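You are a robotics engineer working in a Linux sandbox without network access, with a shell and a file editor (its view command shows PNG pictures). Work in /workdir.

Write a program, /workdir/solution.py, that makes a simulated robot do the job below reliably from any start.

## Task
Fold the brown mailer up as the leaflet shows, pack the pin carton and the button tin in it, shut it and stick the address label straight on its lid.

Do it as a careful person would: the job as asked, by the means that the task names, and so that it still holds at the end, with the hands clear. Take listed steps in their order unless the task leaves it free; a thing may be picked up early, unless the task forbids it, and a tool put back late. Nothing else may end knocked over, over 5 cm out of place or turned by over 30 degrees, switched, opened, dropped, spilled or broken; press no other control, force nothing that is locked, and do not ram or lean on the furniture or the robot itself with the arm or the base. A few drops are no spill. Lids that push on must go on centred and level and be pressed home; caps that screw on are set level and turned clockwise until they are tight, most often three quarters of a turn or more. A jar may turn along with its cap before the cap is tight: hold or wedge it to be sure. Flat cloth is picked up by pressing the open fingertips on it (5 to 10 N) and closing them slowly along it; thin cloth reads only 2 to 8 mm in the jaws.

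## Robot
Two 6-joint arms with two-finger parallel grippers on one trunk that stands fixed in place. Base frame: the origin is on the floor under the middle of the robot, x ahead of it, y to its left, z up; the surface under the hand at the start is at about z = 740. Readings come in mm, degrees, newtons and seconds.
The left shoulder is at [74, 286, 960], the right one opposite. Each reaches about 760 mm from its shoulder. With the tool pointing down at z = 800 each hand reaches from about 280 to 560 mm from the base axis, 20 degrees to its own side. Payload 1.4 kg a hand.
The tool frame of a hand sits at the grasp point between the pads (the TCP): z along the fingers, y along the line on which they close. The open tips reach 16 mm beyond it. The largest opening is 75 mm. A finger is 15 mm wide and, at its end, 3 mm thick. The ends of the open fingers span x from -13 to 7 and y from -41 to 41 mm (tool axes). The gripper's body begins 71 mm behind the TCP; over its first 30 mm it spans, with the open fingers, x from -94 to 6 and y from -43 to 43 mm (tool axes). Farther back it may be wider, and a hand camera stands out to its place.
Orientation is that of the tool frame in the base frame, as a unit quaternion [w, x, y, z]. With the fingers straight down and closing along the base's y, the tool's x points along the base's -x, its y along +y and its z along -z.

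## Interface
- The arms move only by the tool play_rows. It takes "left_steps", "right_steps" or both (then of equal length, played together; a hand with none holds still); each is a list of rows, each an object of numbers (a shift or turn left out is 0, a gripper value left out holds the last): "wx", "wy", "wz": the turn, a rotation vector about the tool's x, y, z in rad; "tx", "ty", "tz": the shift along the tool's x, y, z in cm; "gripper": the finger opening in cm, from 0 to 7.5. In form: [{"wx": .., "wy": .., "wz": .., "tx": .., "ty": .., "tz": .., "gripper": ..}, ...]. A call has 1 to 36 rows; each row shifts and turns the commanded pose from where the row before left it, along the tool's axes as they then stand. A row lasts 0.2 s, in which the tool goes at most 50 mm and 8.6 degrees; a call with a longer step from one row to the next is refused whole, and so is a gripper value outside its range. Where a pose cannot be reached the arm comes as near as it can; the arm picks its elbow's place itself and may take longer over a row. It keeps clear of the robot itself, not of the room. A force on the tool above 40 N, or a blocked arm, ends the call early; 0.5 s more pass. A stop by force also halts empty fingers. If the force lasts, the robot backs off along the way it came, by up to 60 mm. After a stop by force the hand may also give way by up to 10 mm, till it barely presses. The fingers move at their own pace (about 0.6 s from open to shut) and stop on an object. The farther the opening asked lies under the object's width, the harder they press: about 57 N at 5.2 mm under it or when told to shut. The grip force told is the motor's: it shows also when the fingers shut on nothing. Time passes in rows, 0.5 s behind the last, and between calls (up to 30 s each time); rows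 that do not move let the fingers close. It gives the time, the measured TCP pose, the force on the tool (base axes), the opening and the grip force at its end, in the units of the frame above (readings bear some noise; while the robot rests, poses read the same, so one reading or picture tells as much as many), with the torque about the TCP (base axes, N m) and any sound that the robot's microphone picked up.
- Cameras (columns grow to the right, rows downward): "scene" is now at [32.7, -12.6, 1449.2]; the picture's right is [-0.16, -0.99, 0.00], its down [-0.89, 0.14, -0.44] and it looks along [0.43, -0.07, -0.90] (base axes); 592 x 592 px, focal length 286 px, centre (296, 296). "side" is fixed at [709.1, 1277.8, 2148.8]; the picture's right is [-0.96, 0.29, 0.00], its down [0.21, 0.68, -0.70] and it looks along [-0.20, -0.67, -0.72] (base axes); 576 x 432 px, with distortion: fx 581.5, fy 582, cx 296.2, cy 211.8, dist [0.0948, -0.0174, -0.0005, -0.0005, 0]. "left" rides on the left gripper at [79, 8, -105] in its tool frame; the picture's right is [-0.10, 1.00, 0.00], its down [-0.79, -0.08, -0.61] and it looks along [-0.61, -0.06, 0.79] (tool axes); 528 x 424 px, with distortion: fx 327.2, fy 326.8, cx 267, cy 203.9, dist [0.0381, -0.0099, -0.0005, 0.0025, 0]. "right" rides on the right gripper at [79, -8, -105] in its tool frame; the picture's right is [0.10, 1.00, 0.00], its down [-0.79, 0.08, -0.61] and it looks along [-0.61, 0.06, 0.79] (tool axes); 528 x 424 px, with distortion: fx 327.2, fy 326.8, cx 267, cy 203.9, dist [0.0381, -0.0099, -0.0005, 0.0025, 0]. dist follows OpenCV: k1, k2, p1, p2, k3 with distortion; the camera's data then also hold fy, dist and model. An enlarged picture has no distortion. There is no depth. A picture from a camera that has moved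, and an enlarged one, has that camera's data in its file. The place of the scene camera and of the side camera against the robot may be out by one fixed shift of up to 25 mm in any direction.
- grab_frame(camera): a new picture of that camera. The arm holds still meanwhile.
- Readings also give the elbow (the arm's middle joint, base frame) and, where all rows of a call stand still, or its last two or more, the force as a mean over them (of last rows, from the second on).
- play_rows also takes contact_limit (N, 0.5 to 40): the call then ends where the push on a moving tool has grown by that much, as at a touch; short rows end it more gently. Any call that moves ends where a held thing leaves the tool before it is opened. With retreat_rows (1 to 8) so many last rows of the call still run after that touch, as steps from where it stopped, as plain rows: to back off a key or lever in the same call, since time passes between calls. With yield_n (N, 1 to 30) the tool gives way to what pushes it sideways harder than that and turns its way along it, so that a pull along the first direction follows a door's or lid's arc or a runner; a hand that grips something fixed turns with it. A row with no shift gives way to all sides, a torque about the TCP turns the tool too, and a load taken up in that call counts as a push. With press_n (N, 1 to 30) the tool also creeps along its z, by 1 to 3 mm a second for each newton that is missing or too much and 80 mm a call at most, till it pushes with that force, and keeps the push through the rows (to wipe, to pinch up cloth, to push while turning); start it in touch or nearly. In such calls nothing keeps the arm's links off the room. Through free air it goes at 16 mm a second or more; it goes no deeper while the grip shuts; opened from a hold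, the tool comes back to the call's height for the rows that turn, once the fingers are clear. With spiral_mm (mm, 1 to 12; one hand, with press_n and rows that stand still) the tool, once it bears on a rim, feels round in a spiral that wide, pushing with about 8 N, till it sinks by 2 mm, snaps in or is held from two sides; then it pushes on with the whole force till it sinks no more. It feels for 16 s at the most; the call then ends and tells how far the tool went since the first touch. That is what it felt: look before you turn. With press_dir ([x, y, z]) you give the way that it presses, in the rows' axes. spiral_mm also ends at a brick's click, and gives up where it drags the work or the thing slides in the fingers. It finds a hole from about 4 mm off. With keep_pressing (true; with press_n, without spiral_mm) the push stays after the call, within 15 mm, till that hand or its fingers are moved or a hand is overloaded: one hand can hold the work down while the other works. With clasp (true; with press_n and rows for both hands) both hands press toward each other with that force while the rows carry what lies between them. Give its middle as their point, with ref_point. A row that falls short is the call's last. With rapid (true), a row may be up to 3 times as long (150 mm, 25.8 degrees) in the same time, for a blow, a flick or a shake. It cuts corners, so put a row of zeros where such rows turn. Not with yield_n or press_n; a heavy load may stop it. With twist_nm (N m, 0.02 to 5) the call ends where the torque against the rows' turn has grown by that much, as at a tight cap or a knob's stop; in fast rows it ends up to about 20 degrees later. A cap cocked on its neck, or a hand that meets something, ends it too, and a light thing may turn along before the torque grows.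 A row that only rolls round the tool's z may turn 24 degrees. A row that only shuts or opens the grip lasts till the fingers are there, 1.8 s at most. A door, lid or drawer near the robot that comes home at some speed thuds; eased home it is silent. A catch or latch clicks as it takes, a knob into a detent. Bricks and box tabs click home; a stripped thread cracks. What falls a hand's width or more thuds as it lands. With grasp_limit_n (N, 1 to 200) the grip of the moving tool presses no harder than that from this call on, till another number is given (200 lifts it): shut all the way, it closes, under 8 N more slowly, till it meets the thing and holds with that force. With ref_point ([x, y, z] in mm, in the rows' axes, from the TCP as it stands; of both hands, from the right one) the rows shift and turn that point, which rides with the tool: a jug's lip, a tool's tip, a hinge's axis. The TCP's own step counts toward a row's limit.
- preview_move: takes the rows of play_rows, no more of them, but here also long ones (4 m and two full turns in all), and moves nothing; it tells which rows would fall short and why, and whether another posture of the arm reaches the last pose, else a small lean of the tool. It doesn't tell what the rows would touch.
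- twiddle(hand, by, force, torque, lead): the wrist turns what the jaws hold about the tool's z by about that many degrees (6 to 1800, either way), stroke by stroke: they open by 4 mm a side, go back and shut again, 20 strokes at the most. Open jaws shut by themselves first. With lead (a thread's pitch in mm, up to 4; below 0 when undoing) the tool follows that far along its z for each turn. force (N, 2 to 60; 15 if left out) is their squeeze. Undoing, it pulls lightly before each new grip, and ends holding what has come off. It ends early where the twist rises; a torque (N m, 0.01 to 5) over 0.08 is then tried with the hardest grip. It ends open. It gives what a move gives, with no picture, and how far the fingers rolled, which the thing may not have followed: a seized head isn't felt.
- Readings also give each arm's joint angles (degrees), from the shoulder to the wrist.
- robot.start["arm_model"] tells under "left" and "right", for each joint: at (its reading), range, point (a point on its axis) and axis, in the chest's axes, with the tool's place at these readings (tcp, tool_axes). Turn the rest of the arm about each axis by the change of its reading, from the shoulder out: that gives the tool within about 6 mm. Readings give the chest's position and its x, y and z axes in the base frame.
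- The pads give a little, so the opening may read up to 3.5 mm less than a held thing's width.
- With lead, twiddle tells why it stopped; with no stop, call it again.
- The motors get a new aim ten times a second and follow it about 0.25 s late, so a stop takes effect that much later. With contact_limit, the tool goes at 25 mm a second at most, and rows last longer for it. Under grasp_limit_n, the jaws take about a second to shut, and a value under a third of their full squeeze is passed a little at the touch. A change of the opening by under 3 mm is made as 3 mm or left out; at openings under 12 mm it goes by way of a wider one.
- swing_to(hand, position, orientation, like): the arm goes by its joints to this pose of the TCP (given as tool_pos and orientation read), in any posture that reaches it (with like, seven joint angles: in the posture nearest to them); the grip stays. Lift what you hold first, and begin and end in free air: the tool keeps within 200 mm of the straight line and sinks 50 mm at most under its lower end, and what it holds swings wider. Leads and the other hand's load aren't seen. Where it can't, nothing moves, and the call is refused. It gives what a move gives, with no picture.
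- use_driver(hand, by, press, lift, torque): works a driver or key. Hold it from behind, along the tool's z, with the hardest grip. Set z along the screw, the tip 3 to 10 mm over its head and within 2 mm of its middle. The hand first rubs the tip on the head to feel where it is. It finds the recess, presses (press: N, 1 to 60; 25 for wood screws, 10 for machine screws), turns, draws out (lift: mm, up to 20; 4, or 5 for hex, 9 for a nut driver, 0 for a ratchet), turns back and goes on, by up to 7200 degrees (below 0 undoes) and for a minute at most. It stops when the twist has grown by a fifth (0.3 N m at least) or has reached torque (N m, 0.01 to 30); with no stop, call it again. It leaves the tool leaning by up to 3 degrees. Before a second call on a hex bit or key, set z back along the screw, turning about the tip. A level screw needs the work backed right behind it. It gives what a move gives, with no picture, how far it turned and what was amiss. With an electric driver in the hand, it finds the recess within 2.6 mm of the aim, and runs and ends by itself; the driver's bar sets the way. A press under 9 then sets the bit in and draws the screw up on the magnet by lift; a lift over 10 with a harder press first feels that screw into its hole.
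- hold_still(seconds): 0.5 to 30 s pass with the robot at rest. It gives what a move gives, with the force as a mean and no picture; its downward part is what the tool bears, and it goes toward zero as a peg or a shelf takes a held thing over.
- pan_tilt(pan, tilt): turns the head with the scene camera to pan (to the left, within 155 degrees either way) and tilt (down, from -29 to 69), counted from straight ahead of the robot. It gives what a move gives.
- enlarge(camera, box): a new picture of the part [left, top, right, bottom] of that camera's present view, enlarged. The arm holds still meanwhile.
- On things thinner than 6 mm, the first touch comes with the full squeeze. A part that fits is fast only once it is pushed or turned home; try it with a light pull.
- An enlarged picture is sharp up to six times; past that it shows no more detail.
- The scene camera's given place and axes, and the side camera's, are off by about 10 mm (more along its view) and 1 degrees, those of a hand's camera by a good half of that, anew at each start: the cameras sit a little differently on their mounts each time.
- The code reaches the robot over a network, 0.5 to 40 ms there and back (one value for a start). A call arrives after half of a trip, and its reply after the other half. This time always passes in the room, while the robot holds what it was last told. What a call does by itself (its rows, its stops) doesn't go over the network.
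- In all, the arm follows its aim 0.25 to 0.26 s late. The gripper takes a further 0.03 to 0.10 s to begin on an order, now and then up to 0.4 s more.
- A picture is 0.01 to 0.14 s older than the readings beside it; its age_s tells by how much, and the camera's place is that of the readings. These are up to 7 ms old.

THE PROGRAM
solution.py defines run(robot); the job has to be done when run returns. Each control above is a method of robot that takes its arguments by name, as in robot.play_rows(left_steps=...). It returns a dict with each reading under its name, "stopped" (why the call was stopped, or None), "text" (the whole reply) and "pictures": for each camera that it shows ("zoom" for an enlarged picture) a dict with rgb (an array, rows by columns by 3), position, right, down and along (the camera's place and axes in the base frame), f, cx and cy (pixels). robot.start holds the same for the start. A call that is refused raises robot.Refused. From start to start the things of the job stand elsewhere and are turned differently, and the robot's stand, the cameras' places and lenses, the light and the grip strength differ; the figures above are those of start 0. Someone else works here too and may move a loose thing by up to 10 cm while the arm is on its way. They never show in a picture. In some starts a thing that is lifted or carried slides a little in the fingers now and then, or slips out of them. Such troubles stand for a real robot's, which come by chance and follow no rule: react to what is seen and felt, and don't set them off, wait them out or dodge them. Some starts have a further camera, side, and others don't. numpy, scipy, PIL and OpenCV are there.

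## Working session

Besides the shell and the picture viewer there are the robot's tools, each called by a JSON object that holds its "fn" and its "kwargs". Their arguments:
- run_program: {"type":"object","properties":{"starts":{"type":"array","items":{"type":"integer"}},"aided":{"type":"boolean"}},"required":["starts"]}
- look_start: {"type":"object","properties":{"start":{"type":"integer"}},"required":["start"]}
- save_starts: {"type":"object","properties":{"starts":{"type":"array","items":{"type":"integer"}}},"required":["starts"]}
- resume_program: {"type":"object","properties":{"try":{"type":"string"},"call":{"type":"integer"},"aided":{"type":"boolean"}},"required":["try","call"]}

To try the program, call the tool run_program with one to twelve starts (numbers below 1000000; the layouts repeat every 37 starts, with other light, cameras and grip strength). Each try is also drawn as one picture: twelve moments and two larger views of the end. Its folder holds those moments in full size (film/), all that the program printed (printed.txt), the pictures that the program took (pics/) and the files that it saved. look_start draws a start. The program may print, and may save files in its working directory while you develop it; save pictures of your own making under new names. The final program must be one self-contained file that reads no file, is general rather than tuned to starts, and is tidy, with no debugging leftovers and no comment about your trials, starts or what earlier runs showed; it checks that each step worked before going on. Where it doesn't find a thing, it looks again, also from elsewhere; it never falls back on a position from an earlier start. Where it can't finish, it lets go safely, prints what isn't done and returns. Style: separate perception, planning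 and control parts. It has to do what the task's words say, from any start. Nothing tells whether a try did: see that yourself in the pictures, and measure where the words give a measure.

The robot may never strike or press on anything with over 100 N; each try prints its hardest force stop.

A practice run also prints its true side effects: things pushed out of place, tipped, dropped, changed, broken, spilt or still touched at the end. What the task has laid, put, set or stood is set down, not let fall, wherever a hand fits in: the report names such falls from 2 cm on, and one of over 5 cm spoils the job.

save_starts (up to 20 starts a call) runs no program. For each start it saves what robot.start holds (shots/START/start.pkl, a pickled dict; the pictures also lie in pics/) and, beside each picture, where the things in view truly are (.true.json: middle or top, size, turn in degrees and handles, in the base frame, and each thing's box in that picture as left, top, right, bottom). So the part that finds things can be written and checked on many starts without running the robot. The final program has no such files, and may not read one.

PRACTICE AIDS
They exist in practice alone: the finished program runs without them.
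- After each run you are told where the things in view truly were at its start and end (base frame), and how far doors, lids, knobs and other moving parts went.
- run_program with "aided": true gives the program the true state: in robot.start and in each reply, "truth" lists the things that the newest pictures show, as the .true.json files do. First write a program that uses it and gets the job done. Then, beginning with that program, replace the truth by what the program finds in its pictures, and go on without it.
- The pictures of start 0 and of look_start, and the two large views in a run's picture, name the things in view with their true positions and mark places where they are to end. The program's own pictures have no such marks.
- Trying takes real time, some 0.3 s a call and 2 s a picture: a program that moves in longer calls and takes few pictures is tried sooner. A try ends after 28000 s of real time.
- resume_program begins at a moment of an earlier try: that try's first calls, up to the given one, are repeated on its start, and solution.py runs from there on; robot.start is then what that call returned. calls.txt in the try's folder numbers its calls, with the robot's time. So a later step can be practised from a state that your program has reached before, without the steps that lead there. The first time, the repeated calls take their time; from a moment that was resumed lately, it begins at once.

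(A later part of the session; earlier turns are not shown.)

```bash
cd /workdir && wc -l src/*.py dev/*.py && cat mk.sh && cat src/a_geom.py
```

```text
   311 src/a_geom.py
   133 src/b_model.py
   326 src/c_see.py
   358 src/d_plan.py
   492 src/e_strokes.py
   174 src/f_control.py
   262 src/g_job.py
    10 dev/ed.py
    47 dev/flat.py
   129 dev/h.py
   108 dev/lib.py
    15 dev/mont.py
    37 dev/off.py
  2402 total
#!/bin/bash
# mk.sh exp/file [run call]
cd /workdir; cat src/*.py dev/h.py ${2:+runs/$2/ck$3.txt} $1 > solution.py; python3 -m py_compile solution.py
import re
from collections import namedtuple
from functools import cached_property
from itertools import product, takewhile

import cv2
import numpy as np
from scipy.ndimage import map_coordinates
from scipy.optimize import least_squares
from scipy.sparse import coo_matrix
from scipy.sparse.csgraph import dijkstra
from scipy.spatial.transform import Rotation

HANDS = ("left", "right")
EX, EY, EZ = np.eye(3)


class Trouble(Exception):
    """A step could not be done."""


# =========================================================================== geometry

def rot(vector):
    """Rotation matrices of rotation vectors (rad)."""
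    vector = np.asarray(vector, float)
    if vector.ndim == 1:
        return cv2.Rodrigues(vector)[0]
    return Rotation.from_rotvec(vector.reshape(-1, 3)).as_matrix().reshape(vector.shape + (3,))


def rotvec(matrix):
    return Rotation.from_matrix(matrix[:3, :3]).as_rotvec()


def turn(axis, degrees):
    return rot(np.radians(degrees)[..., None] * np.asarray(axis, float))


def frame(position=(0, 0, 0), rotation=np.eye(3)):
    T = np.zeros(np.broadcast_shapes(np.shape(position)[:-1], np.shape(rotation)[:-2]) + (4, 4))
    T[..., :3, :3], T[..., :3, 3], T[..., 3, 3] = rotation, position, 1
    return T


def small_frame(six):
    """Frame of a rotation vector followed by a shift."""
    return frame(six[3:], rot(six[:3]))


def level_frame(place, z):
    """Frames of places (x, y, yaw) at a height."""
    place = np.asarray(place, float)
    return frame(place * [1, 1, 0] + z * EZ, turn(EZ, place[..., 2]))


def inverse(T):
    return frame(-T[:3, :3].T @ T[:3, 3], T[:3, :3].T)


def apply(T, points):
    return np.asarray(points, float) @ T[:3, :3].T + T[:3, 3]


def about(point, axis, degrees):
    """Frame that turns about a line."""
    R = turn(axis, degrees)
    return frame(point - R @ point, R)


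def norm(v):
    return np.linalg.norm(v, axis=-1)


def unit(v):
    return v / np.maximum(norm(v)[..., None], 1e-12)


def sind(degrees):
    return np.sin(np.radians(degrees))


def cosd(degrees):
    return np.cos(np.radians(degrees))


def bearing(v):
    return np.degrees(np.arctan2(v[..., 1], v[..., 0]))


def wrap(degrees, period=360):
    return (degrees + period / 2) % period - period / 2


def gap(A, B):
    """Distance (mm) and angle (degrees) between frames."""
    cosine = ((A[..., :3, :3] * B[..., :3, :3]).sum((-1, -2)) - 1) / 2
    return norm(A[..., :3, 3] - B[..., :3, 3]), np.degrees(np.arccos(np.clip(cosine, -1, 1)))


def blend(A, B, share):
    share = np.asarray(share)[..., None]
    step = rotvec(A[:3, :3].T @ B[:3, :3])
    return frame(A[:3, 3] + share * (B[:3, 3] - A[:3, 3]), A[:3, :3] @ rot(step * share))


def between(A, B, mm, degrees):
    """Frames that lead from A to B in steps no longer than given."""
    far, angle = gap(A, B)
    count = int(max(1, np.ceil(far / mm), np.ceil(angle / degrees)))
    return blend(A, B, np.arange(1, count + 1) / count)


def rectangle(length, width):
    return np.array([[1, -1, 0], [1, 1, 0], [-1, 1, 0], [-1, -1, 0]]) * [length / 2, width / 2, 0]


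def widened(points, mm):
    return (points[:, None] + mm * np.vstack([np.eye(3), -np.eye(3)])).reshape(-1, 3)


def along_outline(outline, spacing, trim=0):
    """Points along an anticlockwise outline, and the outward normal at each."""
    points, normals = [], []
    for a, b in zip(outline, np.roll(outline, -1, 0)):
        length = norm(b - a)
        count = int(np.ceil((length - 2 * trim) / spacing))
        for i in range(count):
            points.append(a + unit(b - a) * (trim + (i + 0.5) * (length - 2 * trim) / count))
            normals.append(np.cross(unit(b - a), EZ))
    return np.array(points), np.array(normals)


class Prism:
    """A convex anticlockwise outline with a thickness, placed by a frame at its middle plane."""

    def __init__(self, T, outline, thickness):
        self.T, self.outline, self.thickness = T, outline, thickness
        sides = unit(np.roll(outline, -1, 0) - outline)
        self.normals = np.c_[sides[:, 1], -sides[:, 0]] @ T[:3, :2].T
        self.limits = (self.normals * apply(T, outline)).sum(1)

    def at(self, T):
        return Prism(T, self.outline, self.thickness)

    def distance(self, points):
        beside = (points @ self.normals.T - self.limits).max(-1)
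        above = np.abs((points - self.T[:3, 3]) @ self.T[:3, 2]) - self.thickness / 2
        return np.hypot(np.maximum(beside, 0), np.maximum(above, 0)) + np.minimum(np.maximum(beside, above), 0)


# =========================================================================== the robot

JOINTS = [0, 1, 3, 4, 5, 6]
LOW, HIGH = np.radians([[-148, -88, 2, -88, 2, -118], [173, 118, 175, 88, 178, 118]])
SHOULDER = np.array([60, -300, 960.0])
UPPER_ARM, FOREARM, CRANK = 264.0, np.hypot(245, 60), np.arctan2(60, 245)
BEAM = Prism(frame([40, 0, 819]), rectangle(244, 800), 86)
TIP = np.array([0, 0, 16.0])


def attitude(heading, pitch=0, roll=0):
    """Tool rotation: fingers down with the body towards heading, tipped forward, rolled about the heading."""
    return turn(EZ, heading) @ turn(EX, roll) @ turn(EY, -pitch) @ np.diag([-1.0, 1, -1])


def tool_at(point, rotation, tip=TIP):
    """Tool frame that puts a point of the tool at a point."""
    return frame(point - rotation @ tip, rotation)


def looking_at(point, rotation, distance):
    """Tool frame in which the hand's camera sees a point from a distance, clear of the fingers."""
    return tool_at(point, rotation, np.array([80 - distance * sind(23), 0, distance * cosd(23) - 105]))


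def tool_frame(reply, hand):
    w, x, y, z = reply[hand + "_orientation"]
    return frame(reply[hand + "_tool_pos"], Rotation.from_quat([x, y, z, w]).as_matrix())


def camera_frame(picture):
    axes = np.c_[picture["right"], picture["down"], picture["along"]]
    return frame(picture["position"], Rotation.from_matrix(axes).as_matrix())


def linkage(q, side):
    """Tool frames of joint angles, and a point on and the direction of each joint's axis."""
    q1, q2, q3, q4, q5, q6 = np.moveaxis(q, -1, 0)[..., None]
    out, across = np.cos(q1) * EX + np.sin(q1) * EY, np.cos(q1) * EY - np.sin(q1) * EX

    def leaning(angle):
        return np.cos(angle) * EZ + np.sin(angle) * out

    shoulder = SHOULDER + 20 * out
    elbow = shoulder + UPPER_ARM * leaning(q2)
    cuff = elbow + FOREARM * leaning(q2 + q3 - CRANK)
    ahead, below = leaning(q2 + q3 + q4), leaning(q2 + q3 + q4 + np.pi / 2)
    wrist = cuff + 74 * ahead
    z = np.sin(q5) * ahead + np.cos(q5) * across
    x = np.cos(q6) * below + np.sin(q6) * np.cross(z, below)
    mirror = np.array([1, -side, 1.0])
    T = frame((wrist + 166.3 * z + 44 * x) * mirror,
              np.stack([x * mirror, np.cross(z * mirror, x * mirror), z * mirror], -1))
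    points = np.stack([SHOULDER + 0 * out, shoulder, elbow, cuff, wrist - 39.5 * below, wrist + 35.3 * z], -2)
    axes = np.stack([EZ + 0 * out, across, across, across, below, z], -2)
    return T, points * mirror, axes * mirror * -side


def joint_angles(T, side):
    """Joint angles of tool frames, and how many degrees they keep from the arm's limits."""
    mirror = np.array([1, -side, 1.0])
    x, z = T[..., :3, 0] * mirror, T[..., :3, 2] * mirror
    wrist = T[..., :3, 3] * mirror - 166.3 * z - 44 * x - SHOULDER
    q1 = np.arctan2(wrist[..., 1], wrist[..., 0])
    c, s = np.cos(q1), np.sin(q1)
    dip = np.arctan2(-z[..., 2], z[..., 0] * c + z[..., 1] * s)
    q5 = np.arccos(np.clip(z[..., 1] * c - z[..., 0] * s, -1, 1))
    below = -np.stack([np.sin(dip) * c, np.sin(dip) * s, np.cos(dip)], -1)
    q6 = np.arctan2((np.cross(z, below) * x).sum(-1), (below * x).sum(-1))
    out, up = norm(wrist[..., :2]) - 20 - 74 * np.cos(dip), wrist[..., 2] + 74 * np.sin(dip)
    bend = np.arccos(np.clip((out ** 2 + up ** 2 - UPPER_ARM ** 2 - FOREARM ** 2) / (2 * UPPER_ARM * FOREARM), -1, 1))
    q2 = np.arctan2(out, up) - np.arctan2(FOREARM * np.sin(bend), UPPER_ARM + FOREARM * np.cos(bend))
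    q = np.stack([q1, q2, bend + CRANK, dip - q2 - bend - CRANK + np.pi / 2, q5, q6], -1)
    return q, np.degrees(np.minimum(np.minimum(q - LOW, HIGH - q).min(-1), bend - 0.3))


class Arm:
    """One arm: where its tool truly is for given joint readings, as far as that has been measured."""

    PLAY = np.radians([0.09, 0.07, 0.02, 0.03, 0.08, 0.08])
    FLEX = np.radians([0, 0.081, -0.022, 0.313, 0.176, 0])
    WRIST_PLAY = np.radians([0, 0, 0, 0.15, 0, 0])
    GAIN = np.radians([0.12, -0.28, 0.07, 0.1, -0.21, 0.03])
    MIDDLE = np.radians([40, 35, 75, 60, 90, 0])
    LEAN = about(1000 * EZ, EY, -0.8)
    WEIGHTS = np.triu(np.ones((6, 5)), -1) * np.array([1.47, 0.98, 0.47, 0.4, 0.7]) * 9.81e-3

    # Balls (x, y, z, radius) in the tool frame that stand for one shut finger and for the rest of the hand.
    FINGER = np.array([(x, radius, z, radius) for z, radius, back, count in
                       ((14, 2, -6, 2), (4, 3, -14, 3), (-7, 4, -23, 3), (-20, 6.5, -33, 3), (-36, 10, -45, 3),
                        (-56, 14, -58, 3)) for x in np.linspace(back, 7 - radius, count)])
    PALM = np.array([(x, y, -86, 16) for x in (-80, -56, -32, -8) for y in (-29, 0, 29)]
                    + [(-44, 0, -125, 36), (15, 0, -122, 12), (45, 0, -118, 12), (84, 0, -112, 25)], float)
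    RADII = np.r_[FINGER[:, 3].repeat(2), PALM[:, 3], 36, 42, 50, 45, 50, 50, 50]
    BEHIND_FINGERS, WHOLE = slice(2 * len(FINGER), None), slice(None)
    PARTS = np.s_[0:34:2, 1:34:2, 34:47, 47:50, 50:52, 52:]  # the fingers, the palm, the camera, the wrist and the forearm

    def __init__(self, start, hand):
        self.hand = hand
        self.side = 1 if hand == "left" else -1
        self.shoulder = SHOULDER * [1, -self.side, 1]
        self.offsets, self.mount_error, self.shift = np.zeros(6), np.zeros(6), np.zeros(3)
        self.mount = inverse(tool_frame(start, hand)) @ camera_frame(start["pictures"][hand])
        self.q = joint_angles(tool_frame(start, hand), self.side)[0]
        self.aim = self.q.copy()
        self.way = np.zeros(6)
        self.opening = start[hand + "_gripper_width"]

    def strain(self, q):
        """How far the joints lie from their readings through the gears' error and the arm's weight."""
        T, points, axes = linkage(q, self.side)
        hand = (T @ [-40, 0, -90, 1])[..., None, :3]
        centres = np.concatenate([(points[..., 1:4, :] + points[..., 2:5, :]) / 2, points[..., 5:, :], hand], -2)
        levers = self.WEIGHTS @ centres - self.WEIGHTS.sum(1)[:, None] * points
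        load = levers[..., 0] * axes[..., 1] - levers[..., 1] * axes[..., 0]
        return self.FLEX * load + self.WRIST_PLAY * np.tanh(load / 0.05) + self.GAIN * (q - self.MIDDLE)

    def pose_at(self, q, way=0):
        true = q + self.strain(q) - self.PLAY * way + self.offsets
        return frame(self.shift) @ self.LEAN @ linkage(true, self.side)[0]

    def camera_at(self, q, way=0):
        return self.pose_at(q, way) @ self.mount @ small_frame(self.mount_error)

    @property
    def pose(self):
        return self.pose_at(self.q, self.way)

    @property
    def aimed(self):
        return self.pose_at(self.aim)

    @property
    def standing(self):
        return self.balls(self.aim, self.opening)[0]

    def reach(self, goals, exact=True):
        """Joint readings at which the tool is truly at the goals, and the degrees left to the arm's limits."""
        q = joint_angles(inverse(frame(self.shift) @ self.LEAN) @ goals, self.side)[0]
        straight = q[..., 2] - CRANK - 0.3
        q = q - self.offsets
        if exact:
            q = q - self.strain(q)
        return q, np.degrees(np.minimum(np.minimum(q - LOW, HIGH - q).min(-1), straight))

    @classmethod
    def hand_balls(cls, T, opening):
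        finger = cls.FINGER[:, :3] + np.broadcast_to(opening, len(T))[:, None, None] / 2 * EY
        palm = np.broadcast_to(cls.PALM[:, :3], (len(T), len(cls.PALM), 3))
        fingers = np.stack([finger, finger * [1, -1, 1]], 2).reshape(len(T), -1, 3)
        return np.concatenate([fingers, palm], 1) @ T[:, :3, :3].transpose(0, 2, 1) + T[:, None, :3, 3]

    def balls(self, q, opening):
        """Centres of the balls of RADII for rows of joint readings."""
        T, points, axes = linkage(np.atleast_2d(q) + self.offsets, self.side)
        elbow, cuff, outward = points[:, 2], points[:, 3], self.side * axes[:, 4]
        wrist, motor = points[:, 4] - 39.5 * outward, points[:, 4] + 26 * outward
        links = [wrist, motor] + [cuff + (elbow - cuff) * i / 4 for i in range(5)]
        balls = np.concatenate([self.hand_balls(T, opening), np.stack(links, 1)], 1)
        return apply(frame(self.shift) @ self.LEAN, balls)
```

```bash
cd /workdir && cat src/b_model.py
```

```text
# =========================================================================== the things of the job

TABLE = 740.0
TABLE_FRICTION = 0.5
CARD = 2.8
CREASE_SPRING = 0.0115  # N mm for each degree and each mm of a crease's length
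ITEM_HEIGHT = 17.0
ITEMS = {"pin carton": (90, 52), "button tin": (80, 50)}
LABEL = (60, 85)


def mirrored(half):
    return half + [(-x, y) for x, y in reversed(half)]


def blank_panels():
    """The flat blank, x to its right and y to its back: name -> (parent, point on the crease, outward, outline)."""
    panels = {
        "base": (None, (0, 0), (0, 1), mirrored([(93.3, -54), (93.3, 54)])),
        "front": ("base", (0, -54), (0, -1),
                  mirrored([(3, -101), (8, -104), (11, -111.6), (89.9, -111.6), (89.9, -54)])),
        "back": ("base", (0, 54), (0, 1), mirrored([(89.9, 54), (89.9, 112)])),
        "lid": ("back", (0, 112), (0, 1), mirrored([(82.3, 112), (82.3, 216.6)])),
        "tuck": ("lid", (0, 216.6), (0, 1),
                 mirrored([(77.5, 216.6), (77.5, 247), (75.7, 256), (70.5, 263.5), (63, 267.5), (55, 268.7)])),
    }
    ear = [(89.9, 57.6), (137, 57.6), (140.3, 61), (140.3, 95), (115, 108.7), (89.9, 110.2)]
    for letter, s in (("R", 1), ("L", -1)):
        sided = {
            "outer": ("base", (93.3, 0), [(93.3, -55.6), (151.2, -55.6), (151.2, 55.6), (93.3, 55.6)]),
            "top": ("outer" + letter, (151.2, 0), [(151.2, -51.5), (158.1, -51.3), (158.1, 51.3), (151.2, 51.5)]),
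            "inner": ("top" + letter, (158.1, 0), [(158.1, -51.3), (215.2, -49), (215.2, 49), (158.1, 51.3)]),
            "back_ear": ("back", (89.9, 83), ear),
            "front_ear": ("front", (89.9, -83), [(x, -y) for x, y in reversed(ear)]),
            "wing": ("lid", (82.3, 164), [(82.3, 115.5), (92, 117.1), (100, 121.1), (108, 127.3), (118, 138.6),
                                          (131.4, 158), (131.4, 193.3), (82.3, 210.6)]),
        }
        for name, (parent, (x, y), outline) in sided.items():
            panels[name + letter] = (parent, (s * x, y), (s, 0), [(s * a, b) for a, b in outline][::s])
    return {name: (parent, np.r_[point, 0.0], np.r_[outward, 0.0], np.c_[outline, np.zeros(len(outline))])
            for name, (parent, point, outward, outline) in panels.items()}


PANELS = blank_panels()
HULLS = {name: outline[cv2.convexHull(outline[:, :2].astype(np.float32), returnPoints=False).ravel()]
         for name, (_, _, _, outline) in PANELS.items()}


def hanging_on(name):
    """A panel and all that turn with it."""
    return [name] + [each for child in PANELS if PANELS[child][0] == name for each in hanging_on(child)]


def crease_length(name):
    _, _, outward, outline = PANELS[name]
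    return np.ptp(outline @ np.cross(outward, EZ))


def side_panels(letter):
    return [name + letter for name in ("outer", "top", "inner", "front_ear", "back_ear")]


class Mailer:
    """Where the mailer lies (x, y, yaw) and how far each crease is folded (degrees).

    Beside the creases, heel is how far the base is tipped to its right, and rear how far to its back.
    """

    def __init__(self, place, **folds):
        self.place = np.array(place, float)
        self.folds = {**dict.fromkeys([*PANELS, "heel", "rear"], 0.0), **folds}
        self.base = level_frame(self.place, TABLE + CARD / 2)
        self.known = {"base": about(93.3 * np.sign(self["heel"]) * EX, EY, self["heel"]) @ about(54 * EY, -EX, self["rear"])}

    def __getitem__(self, name):
        return self.folds[name]

    def but(self, place=None, **folds):
        return Mailer(self.place if place is None else place, **{**self.folds, **folds})

    def towards(self, other, count):
        """Shapes that lead in equal steps to another one."""
        return [self.but(**{name: self[name] + (other[name] - self[name]) * (i + 1) / count for name in self.folds})
                for i in range(count)]

    def slope(self, name):
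        """Degrees between a panel and the table."""
        return np.degrees(np.arccos(np.clip(self.folded(name)[2, 2], -1, 1)))

    def folded(self, name):
        """Frame that takes a panel's points from the flat blank to where they are against the base."""
        if name not in self.known:
            parent, point, outward, _ = PANELS[name]
            self.known[name] = self.folded(parent) @ about(point, [outward[1], -outward[0], 0], self[name])
        return self.known[name]

    def crease(self, name):
        """Frame on a panel's crease, against the base: x along it, y where the panel lies unfolded, z inward."""
        parent, point, outward, _ = PANELS[name]
        return self.folded(parent) @ frame(point, np.c_[[outward[1], -outward[0], 0], outward, EZ])

    @cached_property
    def solids(self):
        return [Prism(self.folded(name), HULLS[name], CARD) for name in PANELS]

    @cached_property
    def corners(self):
        return apply(self.base, np.vstack([apply(solid.T, solid.outline) for solid in self.solids]))

    def side_is_home(self, letter):
        return self["outer" + letter] > 80 and self["top" + letter] + self["inner" + letter] > 168

    def holds(self, item):
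        corners = apply(inverse(self.base) @ item.T, item.outline)
        return (np.abs(corners) < [90, 58, 45]).all()

    def lies_flat(self, name):
        return np.abs(apply(self.folded(name), HULLS[name])[:, 2]).max() < 8


class World:
    """What is known of the table and of the things on it."""

    def __init__(self):
        self.mailer = None
        self.things = {"leaflet": Prism(frame([800, 0, 890]), rectangle(340, 900), 300)}
        self.edge = np.array([1, 0, -330.0])

    def on_table(self, points):
        """How far points lie behind the table's near edge."""
        return points[..., :2] @ self.edge[:2] + self.edge[2]
```

```bash
cd /workdir && cat src/c_see.py
```

```text
# =========================================================================== perception: pictures

# Tints, as log(red / green) and log(blue / green), once a camera's colours are balanced on the table.
TABLE_TINT = np.array([-0.11, -0.29])


def tint_of(colours):
    logs = np.log(colours + 4)
    return logs[..., ::2] - logs[..., 1:2]


def soft_step(values, low, high):
    return np.clip((values - low) / (high - low), 0, 1)


def table_grid(xs, ys, z=TABLE):
    return np.stack(np.meshgrid(xs, ys, z, indexing="ij"), -1)[:, :, 0].astype(float)


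class View:
    """A picture without distortion, the frame of its camera, and where the robot is not in the way."""

    def __init__(self, picture, T, robot_balls=(), balance=None):
        self.T, self.f, self.middle = T, picture["f"], np.array([picture["cx"], picture["cy"]]) - 0.5
        self.colours = cv2.GaussianBlur(picture["rgb"].astype(np.float32), (0, 0), 0.8)
        self.free = np.ones(self.colours.shape[:2], np.uint8)
        for balls, part in product(robot_balls, Arm.PARTS):
            self.cover(balls[part], 1.15 * Arm.RADII[part] + 1.5)
        self.balance = self.table_balance() if balance is None else balance
        self.colours *= self.balance
        self.tint = tint_of(self.colours)

    def cover(self, centres, radii):
        ahead = self.depth(centres) > radii + 12
        rim = turn(EZ, np.arange(0, 360, 30))[..., 0] @ self.T[:3, :3].T
        if ahead.any():
            pixels = self.project(centres[ahead, None] + radii[ahead, None, None] * rim).reshape(-1, 2)
            cv2.fillConvexPoly(self.free, cv2.convexHull(np.clip(pixels, -9000, 9000).astype(np.int32)), 0)

    def hide(self, solids, point):
        """Leave out of account what is covered by those solids that stand before a point."""
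        for solid in solids:
            if norm((solid.T[:2, 3] - self.T[:2, 3])) < norm(point[:2] - self.T[:2, 3]):
                rim = np.vstack([solid.outline, along_outline(solid.outline, 40)[0]])
                corners = apply(solid.T, np.vstack([rim + side * solid.thickness / 2 * EZ for side in (-1, 1)]))
                self.cover(corners, np.full(len(corners), 3))

    def table_balance(self):
        """Factors that give the table, as the commonest greenish colour, its usual tint and brightness."""
        grid = table_grid(np.arange(330, 700, 4), np.arange(-560, 560, 4))
        colours = self.at(self.colours, grid)[self.at(self.free, grid) > 0]
        tints = tint_of(colours)
        near = norm(tints - TABLE_TINT) < 0.2
        if near.sum() < 300:
            raise Trouble("the table is not to be seen")
        for _ in range(3):
            near = norm(tints - np.median(tints[near], 0)) < 0.07
        return 110 * np.exp([TABLE_TINT[0], 0, TABLE_TINT[1]]) / np.median(colours[near], 0)

    def depth(self, points):
        return (points - self.T[:3, 3]) @ self.T[:3, 2]

    def project(self, points):
        local = (points - self.T[:3, 3]) @ self.T[:3, :3]
        return local[..., :2] / np.maximum(local[..., 2:], 1) * self.f + self.middle

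    def rays(self, pixels):
        return (pixels - self.middle) / self.f @ self.T[:3, :2].T + self.T[:3, 2]

    def pick(self, image, pixels):
        """Values of an image at the nearest pixels; zero outside it and where the robot is."""
        rows, columns = self.free.shape
        u, v = np.moveaxis(np.rint(pixels).astype(int), -1, 0)
        inside = (u >= 0) & (u < columns) & (v >= 0) & (v < rows)
        u, v = u * inside, v * inside
        return (image[v, u].T * (inside * self.free[v, u]).T).T

    def at(self, image, points):
        return self.pick(image, self.project(points))

    @cached_property
    def card(self):
        """From 0 to 1, how much each pixel looks like card."""
        red, blue = np.moveaxis(self.tint, -1, 0)
        return soft_step(red - blue, 0.33, 0.44) * soft_step(red, 0.07, 0.14)

    @cached_property
    def table(self):
        return soft_step(norm(self.tint - TABLE_TINT), 0.16, 0.08)

    @cached_property
    def brown(self):
        """How much of the card's colour there is in each pixel: none in the table, in grey and in the card's cut edges."""
        return self.colours @ np.float32([1, -0.6, -0.4])


# =========================================================================== perception: the mailer

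class Blank:
    """Points along the panels' edges and on their faces, and a chart of the panels with a cell for each mm."""

    CORNER = np.array([-220, -120])

    def __init__(self):
        self.chart = np.full((400, 440), -1, np.int8)
        rims = []
        for index, (_, _, _, outline) in enumerate(PANELS.values()):
            cv2.fillPoly(self.chart, [np.rint(outline[:, :2] - self.CORNER).astype(np.int32)], index)
            points, normals = along_outline(outline, 6, 2)
            rims.append(np.c_[points, normals, np.full(len(points), index)])
        rims = np.vstack(rims)
        rims = rims[(abs(rims[:, 0]) < 214) | (abs(abs(rims[:, 1]) - 29) > 12)]  # the tabs are left out
        self.points, self.normals, self.panel = rims[:, :3], rims[:, 3:6], rims[:, 6].astype(int)
        rows, columns = np.nonzero(self.chart[::12, ::12] >= 0)
        self.faces = np.c_[12 * np.c_[columns, rows] + self.CORNER, 0 * rows]
        self.face_panel = self.chart[12 * rows, 12 * columns]
        self.hanging = np.array([[each in hanging_on(name) for name in PANELS] for each in PANELS])

    def hits(self, frames, eye, rays):
        """For each panel and ray, at what depth they meet; infinite where they do not."""
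        local = frames[:, :3, :3].transpose(0, 2, 1)
        eyes, rays = local @ (eye - frames[:, :3, 3])[..., None], local @ rays.T
        depth = -eyes[:, 2] / (rays[:, 2] + 1e-9)
        x, y = (np.clip(eyes[:, i] + depth * rays[:, i] - self.CORNER[i] + 0.5, 0, size - 1).astype(int)
                for i, size in enumerate(self.chart.shape[::-1]))
        return np.where(self.chart[y, x] == np.arange(len(frames))[:, None], depth, np.inf)


BLANK = Blank()
Edges = namedtuple("Edges", "panel points pixels outward length bare")
Edges.__doc__ = """Points on the edges that a view should show; bare ones have no card behind them."""


def panel_frames(mailer):
    return mailer.base @ np.array([mailer.folded(name) for name in PANELS])


def placed(frames, points):
    return np.einsum("nij,nj->ni", frames[:, :3, :3], points) + frames[:, :3, 3]


def visible_edges(view, frames):
    eye, own = view.T[:3, 3], frames[BLANK.panel]
    points, faces = placed(own, BLANK.points), own[:, :3, 2]
    facing = np.sign(((eye - points) * faces).sum(1))[:, None]
    points = points + facing * faces * CARD / 2
    tangents = own[:, :3, 1] * BLANK.normals[:, :1] - own[:, :3, 0] * BLANK.normals[:, 1:2]
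    pixels, depth = view.project(points), view.depth(points)
    along = (view.project(points + tangents) - pixels) * facing
    outward, scale = unit(along)[:, ::-1] * [-1, 1], view.f / depth
    middles = view.project(points - facing * faces * CARD / 2)
    inside, outside = (BLANK.hits(frames, eye, view.rays(middles + mm * scale[:, None] * outward)) for mm in (-2.5, 3.5))
    behind, far = frames[outside.argmin(0), :3], outside.min(0)
    flush = (abs((behind[..., 2] * faces).sum(1)) > 0.85) & (abs(((points - behind[..., 3]) * behind[..., 2]).sum(1)) < 3)
    flush &= np.isfinite(far)
    seen = (inside.argmin(0) == BLANK.panel) & np.isfinite(inside.min(0)) & ~flush & (far > depth - 6)
    seen &= view.pick(view.free, pixels) > 0
    return Edges(*(each[seen] for each in (BLANK.panel, points, pixels, outward, norm(along) / scale, np.isinf(far))))


def measure_edges(view, edges, reach):
    """For each edge point, how far outward (mm) the picture shows the edge, in what direction, and how surely."""
    scale, offsets = view.f / view.depth(edges.points), np.linspace(-reach - 1, reach + 1, int(4 * reach) + 9)
    pixels = edges.pixels[:, None] + (offsets * scale[:, None])[..., None] * edges.outward[:, None]
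    inner, outer = (map_coordinates(view.brown, (pixels + step * edges.outward[:, None]).T[::-1], order=1, mode="nearest").T
                    for step in (-1.2, 1.2))
    fall = np.where(edges.bare[:, None], inner - outer, np.maximum(inner - outer, 0.7 * (outer - inner)))
    fall *= view.pick(view.card, pixels - 3 * edges.outward[:, None]) > 0.3
    rows, best = np.arange(len(fall)), (fall * (1 - 0.5 * abs(offsets) / reach))[:, 1:-1].argmax(1) + 1
    a, b, c = (fall[rows, best + i] for i in (-1, 0, 1))
    found = offsets[best] + (offsets[1] - offsets[0]) * np.clip((a - c) / np.minimum(2 * (a - 2 * b + c), -1e-6), -1, 1)
    sure = soft_step(b / (np.maximum(inner, outer)[rows, best].clip(0) + 8), 0.05, 0.2) * (abs(found) < reach)
    rays = view.rays(edges.pixels)
    across = view.rays(edges.pixels + edges.outward) - rays
    direction = unit(np.cross(rays, np.cross(across, view.T[:3, 2])))
    return found * (direction * unit(across)).sum(1), direction, sure * edges.length * np.where(edges.bare, 1, 0.5)


def twist_rates(points, directions, centre):
    """How far points move along directions for each part of a small turn about a centre, and of a shift."""
    return np.c_[np.cross(points - centre, directions), directions]


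def twist_about(centre, six):
    return frame(centre) @ small_frame(six) @ frame(-centre)


def likely_place(views, mailer, places):
    """That one of the places at which most of the mailer lies on what looks like card, and the share that does."""
    points = placed(np.array([mailer.folded(name) for name in PANELS])[BLANK.face_panel], BLANK.faces)[::2]
    shares = []
    for chunk in np.array_split(places, len(places) // 2000 + 1):
        bases = level_frame(chunk, TABLE + CARD / 2)
        spots = points @ bases[:, :3, :3].transpose(0, 2, 1) + bases[:, None, :3, 3]
        shares.append(np.mean([view.at(view.card - (1 + view.table) / 2, spots).mean(1) for view in views], 0))
    shares = np.concatenate(shares)
    return places[shares.argmax()], 2 * shares.max()


def places_around(place, mm, degrees, count=9, turns=9):
    shifts = np.linspace(-mm, mm, count)
    return place + np.array(list(product(shifts, shifts, np.linspace(-degrees, degrees, turns))))


def locate(views, mailer, mm, degrees):
    """Where the mailer lies, within so many mm and degrees of where it is thought to, and how well that fits."""
    found = []
    for yaw in np.arange(-(degrees // 30), degrees // 30 + 1) * 30:
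        place = mailer.place + yaw * EZ
        for search in ((mm, 10, 2 * int(mm / 30) + 3, 3), (18, 9, 7, 7), (5, 2, 5, 5)):
            place, share = likely_place(views, mailer, places_around(place, *search))
        found.append((share, tuple(place)))
    share, place = max(found)
    return mailer.but(place), share


def camera_by_blank(view, mailer):
    """Move a view's camera to where it must be to see the mailer as it does.

    Gives the covariance of that frame about the mailer's base, or None if too little of the mailer is seen.
    """
    centre, frames = mailer.base[:3, 3], panel_frames(mailer)
    for reach in (22, 16, 12, 8, 5, 3, 2, 2):
        edges = visible_edges(view, frames)
        if len(edges.panel) < 60:
            return None
        misses, directions, sure = measure_edges(view, edges, reach)
        rates, step = twist_rates(edges.points, directions, centre), np.zeros(6)
        for _ in range(4):
            weighted = rates.T * sure / (1 + ((misses - rates @ step) / (reach / 5)) ** 2)
            information = weighted @ rates + np.diag([300] * 3 + [0.002] * 3)
            step = np.linalg.solve(information, weighted @ misses)
        view.T = inverse(twist_about(centre, step)) @ view.T
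    return np.linalg.inv(information) if sure @ (abs(misses) < 1) > 0.6 * edges.length.sum() else None


# =========================================================================== perception: calibration

Sighting = namedtuple("Sighting", "arm q way camera spread")


def calibrate(arms, sightings, mailer):
    """Fit the arms' errors and the mailer's place to sightings, which hold camera frames against the mailer's base."""
    expected = np.r_[np.radians([0.5, 0.5, 0.5, 2.5, 2.5, 2.5, 0.35, 0.35, 0.35]), 4, 4, 9, 7, 7, 4]
    noise = np.diag(np.r_[np.radians([0.08] * 3), [0.5] * 3] ** 2)
    weights = [np.linalg.inv(np.linalg.cholesky(each.spread + noise)) for each in sightings]

    def misses(values):
        for arm, errors in zip(arms, values[3:].reshape(2, -1) * expected):
            arm.offsets, arm.mount_error, arm.shift = np.split(errors, [6, 12])
        base, rows = mailer.but(mailer.place + values[:3]).base, []
        for (arm, q, way, camera, _), weight in zip(sightings, weights):
            miss = base @ camera @ inverse(arm.camera_at(q, way))
            six = weight @ np.r_[rotvec(miss), apply(miss, base[:3, 3]) - base[:3, 3]]
            rows.append(six / (1 + norm(six) / 12) ** 0.6)
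        return np.r_[np.ravel(rows), values[3:], values[:3] / 40]

    values = least_squares(misses, np.zeros(33), method="lm", xtol=1e-4, ftol=1e-4).x
    misses(values)
    return mailer.but(mailer.place + values[:3])


# =========================================================================== perception: the other things

def looks_like(view, name):
    """Where a view shows the colour of an item, or of paper."""
    red, blue = np.moveaxis(view.tint, -1, 0)
    if name == "pin carton":
        return (red > 0.2) & (blue > -0.12) & (view.colours[..., 0] > 60)
    if name == "button tin":
        return (red < -0.35) & (blue > -0.22) & (view.colours[..., 1] > 30)
    return (view.colours[..., 2] > 115) & (red - blue < 0.3) & (red > -0.06)


def outlines(mask):
    return cv2.findContours(mask, cv2.RETR_EXTERNAL, cv2.CHAIN_APPROX_SIMPLE)[0]


def find_patch(view, name, size, plane, within):
    """Frame of a rectangle of a thing's colour in a plane, near its origin, and how far (mm) its sides are from size."""
    cell = max(0.5, within / 250)
    steps = np.arange(-within, within, cell)
    mask = view.at(looks_like(view, name), apply(plane, table_grid(steps, steps, 0))).astype(np.uint8)
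    small, large = (cv2.getStructuringElement(cv2.MORPH_ELLIPSE, (int(mm / cell) | 1,) * 2) for mm in (5, 11))
    cv2.fillPoly(mask, outlines(cv2.morphologyEx(mask, cv2.MORPH_CLOSE, small)), 1)
    found = []
    for outline in outlines(cv2.morphologyEx(mask, cv2.MORPH_OPEN, large)):
        if cv2.contourArea(outline) * cell ** 2 > 0.1 * np.prod(size):
            middle, sides, yaw = cv2.minAreaRect(steps[outline[:, 0, ::-1]].astype(np.float32, order="C"))
            if (sides[0] > sides[1]) != (size[0] > size[1]):
                sides, yaw = sides[::-1], yaw + 90
            found.append((plane @ level_frame([*middle, wrap(yaw, 180)], 0), abs(np.subtract(sides, size)).max()))
    return min(found, key=lambda each: each[1], default=(None, np.inf))


def table_chart(views):
    """Cells of the table's plane, those in which some view shows the table, and those in which one shows paper."""
    grid = table_grid(np.arange(100, 1000, 4), np.arange(-640, 640, 4))
    bare = np.any([view.at(view.table, grid) > 0.6 for view in views], 0).astype(np.uint8)
    bare = cv2.morphologyEx(cv2.morphologyEx(bare, cv2.MORPH_OPEN, np.ones((3, 9))), cv2.MORPH_CLOSE, np.ones((3, 7)))
    return grid, bare > 0, np.any([view.at(looks_like(view, "paper"), grid) for view in views], 0)


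def find_table_edge(views):
    """The table's near edge, as a line (x, y, offset) with its normal pointing onto the table."""
    grid, bare, _ = table_chart(views)
    firsts = grid[bare.argmax(0), np.arange(bare.shape[1])][bare.any(0)]
    lines = np.array([[cosd(skew), sind(skew), -x] for skew in range(-16, 17) for x in range(110, 460, 3)])
    behind = lines[:, :2] @ firsts[:, :2].T + lines[:, 2:]
    return lines[((abs(behind) < 7).sum(1) - (behind < -12).sum(1)).argmax()]


def find_leaflet(views):
    """A solid round the leaflet, which stands on the table and leans back."""
    grid, bare, paper = table_chart(views)
    covered = cv2.morphologyEx((paper & ~bare & (grid[..., 0] > 520) & (abs(grid[..., 1]) < 480)).astype(np.uint8), cv2.MORPH_OPEN, np.ones((3, 3)))
    count, groups, sizes, _ = cv2.connectedComponentsWithStats(covered)
    if count < 2 or sizes[1:, cv2.CC_STAT_AREA].max() < 900:
        return None
    cells = grid[groups == 1 + sizes[1:, cv2.CC_STAT_AREA].argmax()]
    cells = cells[cells[:, 0] < cells[:, 0].min() + 140]
    outline = cells[cv2.convexHull(cells[:, :2].astype(np.float32), returnPoints=False).ravel()]
    foot = outline[outline[:, 0].argmin()]
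    return Prism(about(foot, EY, 15) @ frame(foot + 110 * EZ), outline - foot, 380)
```

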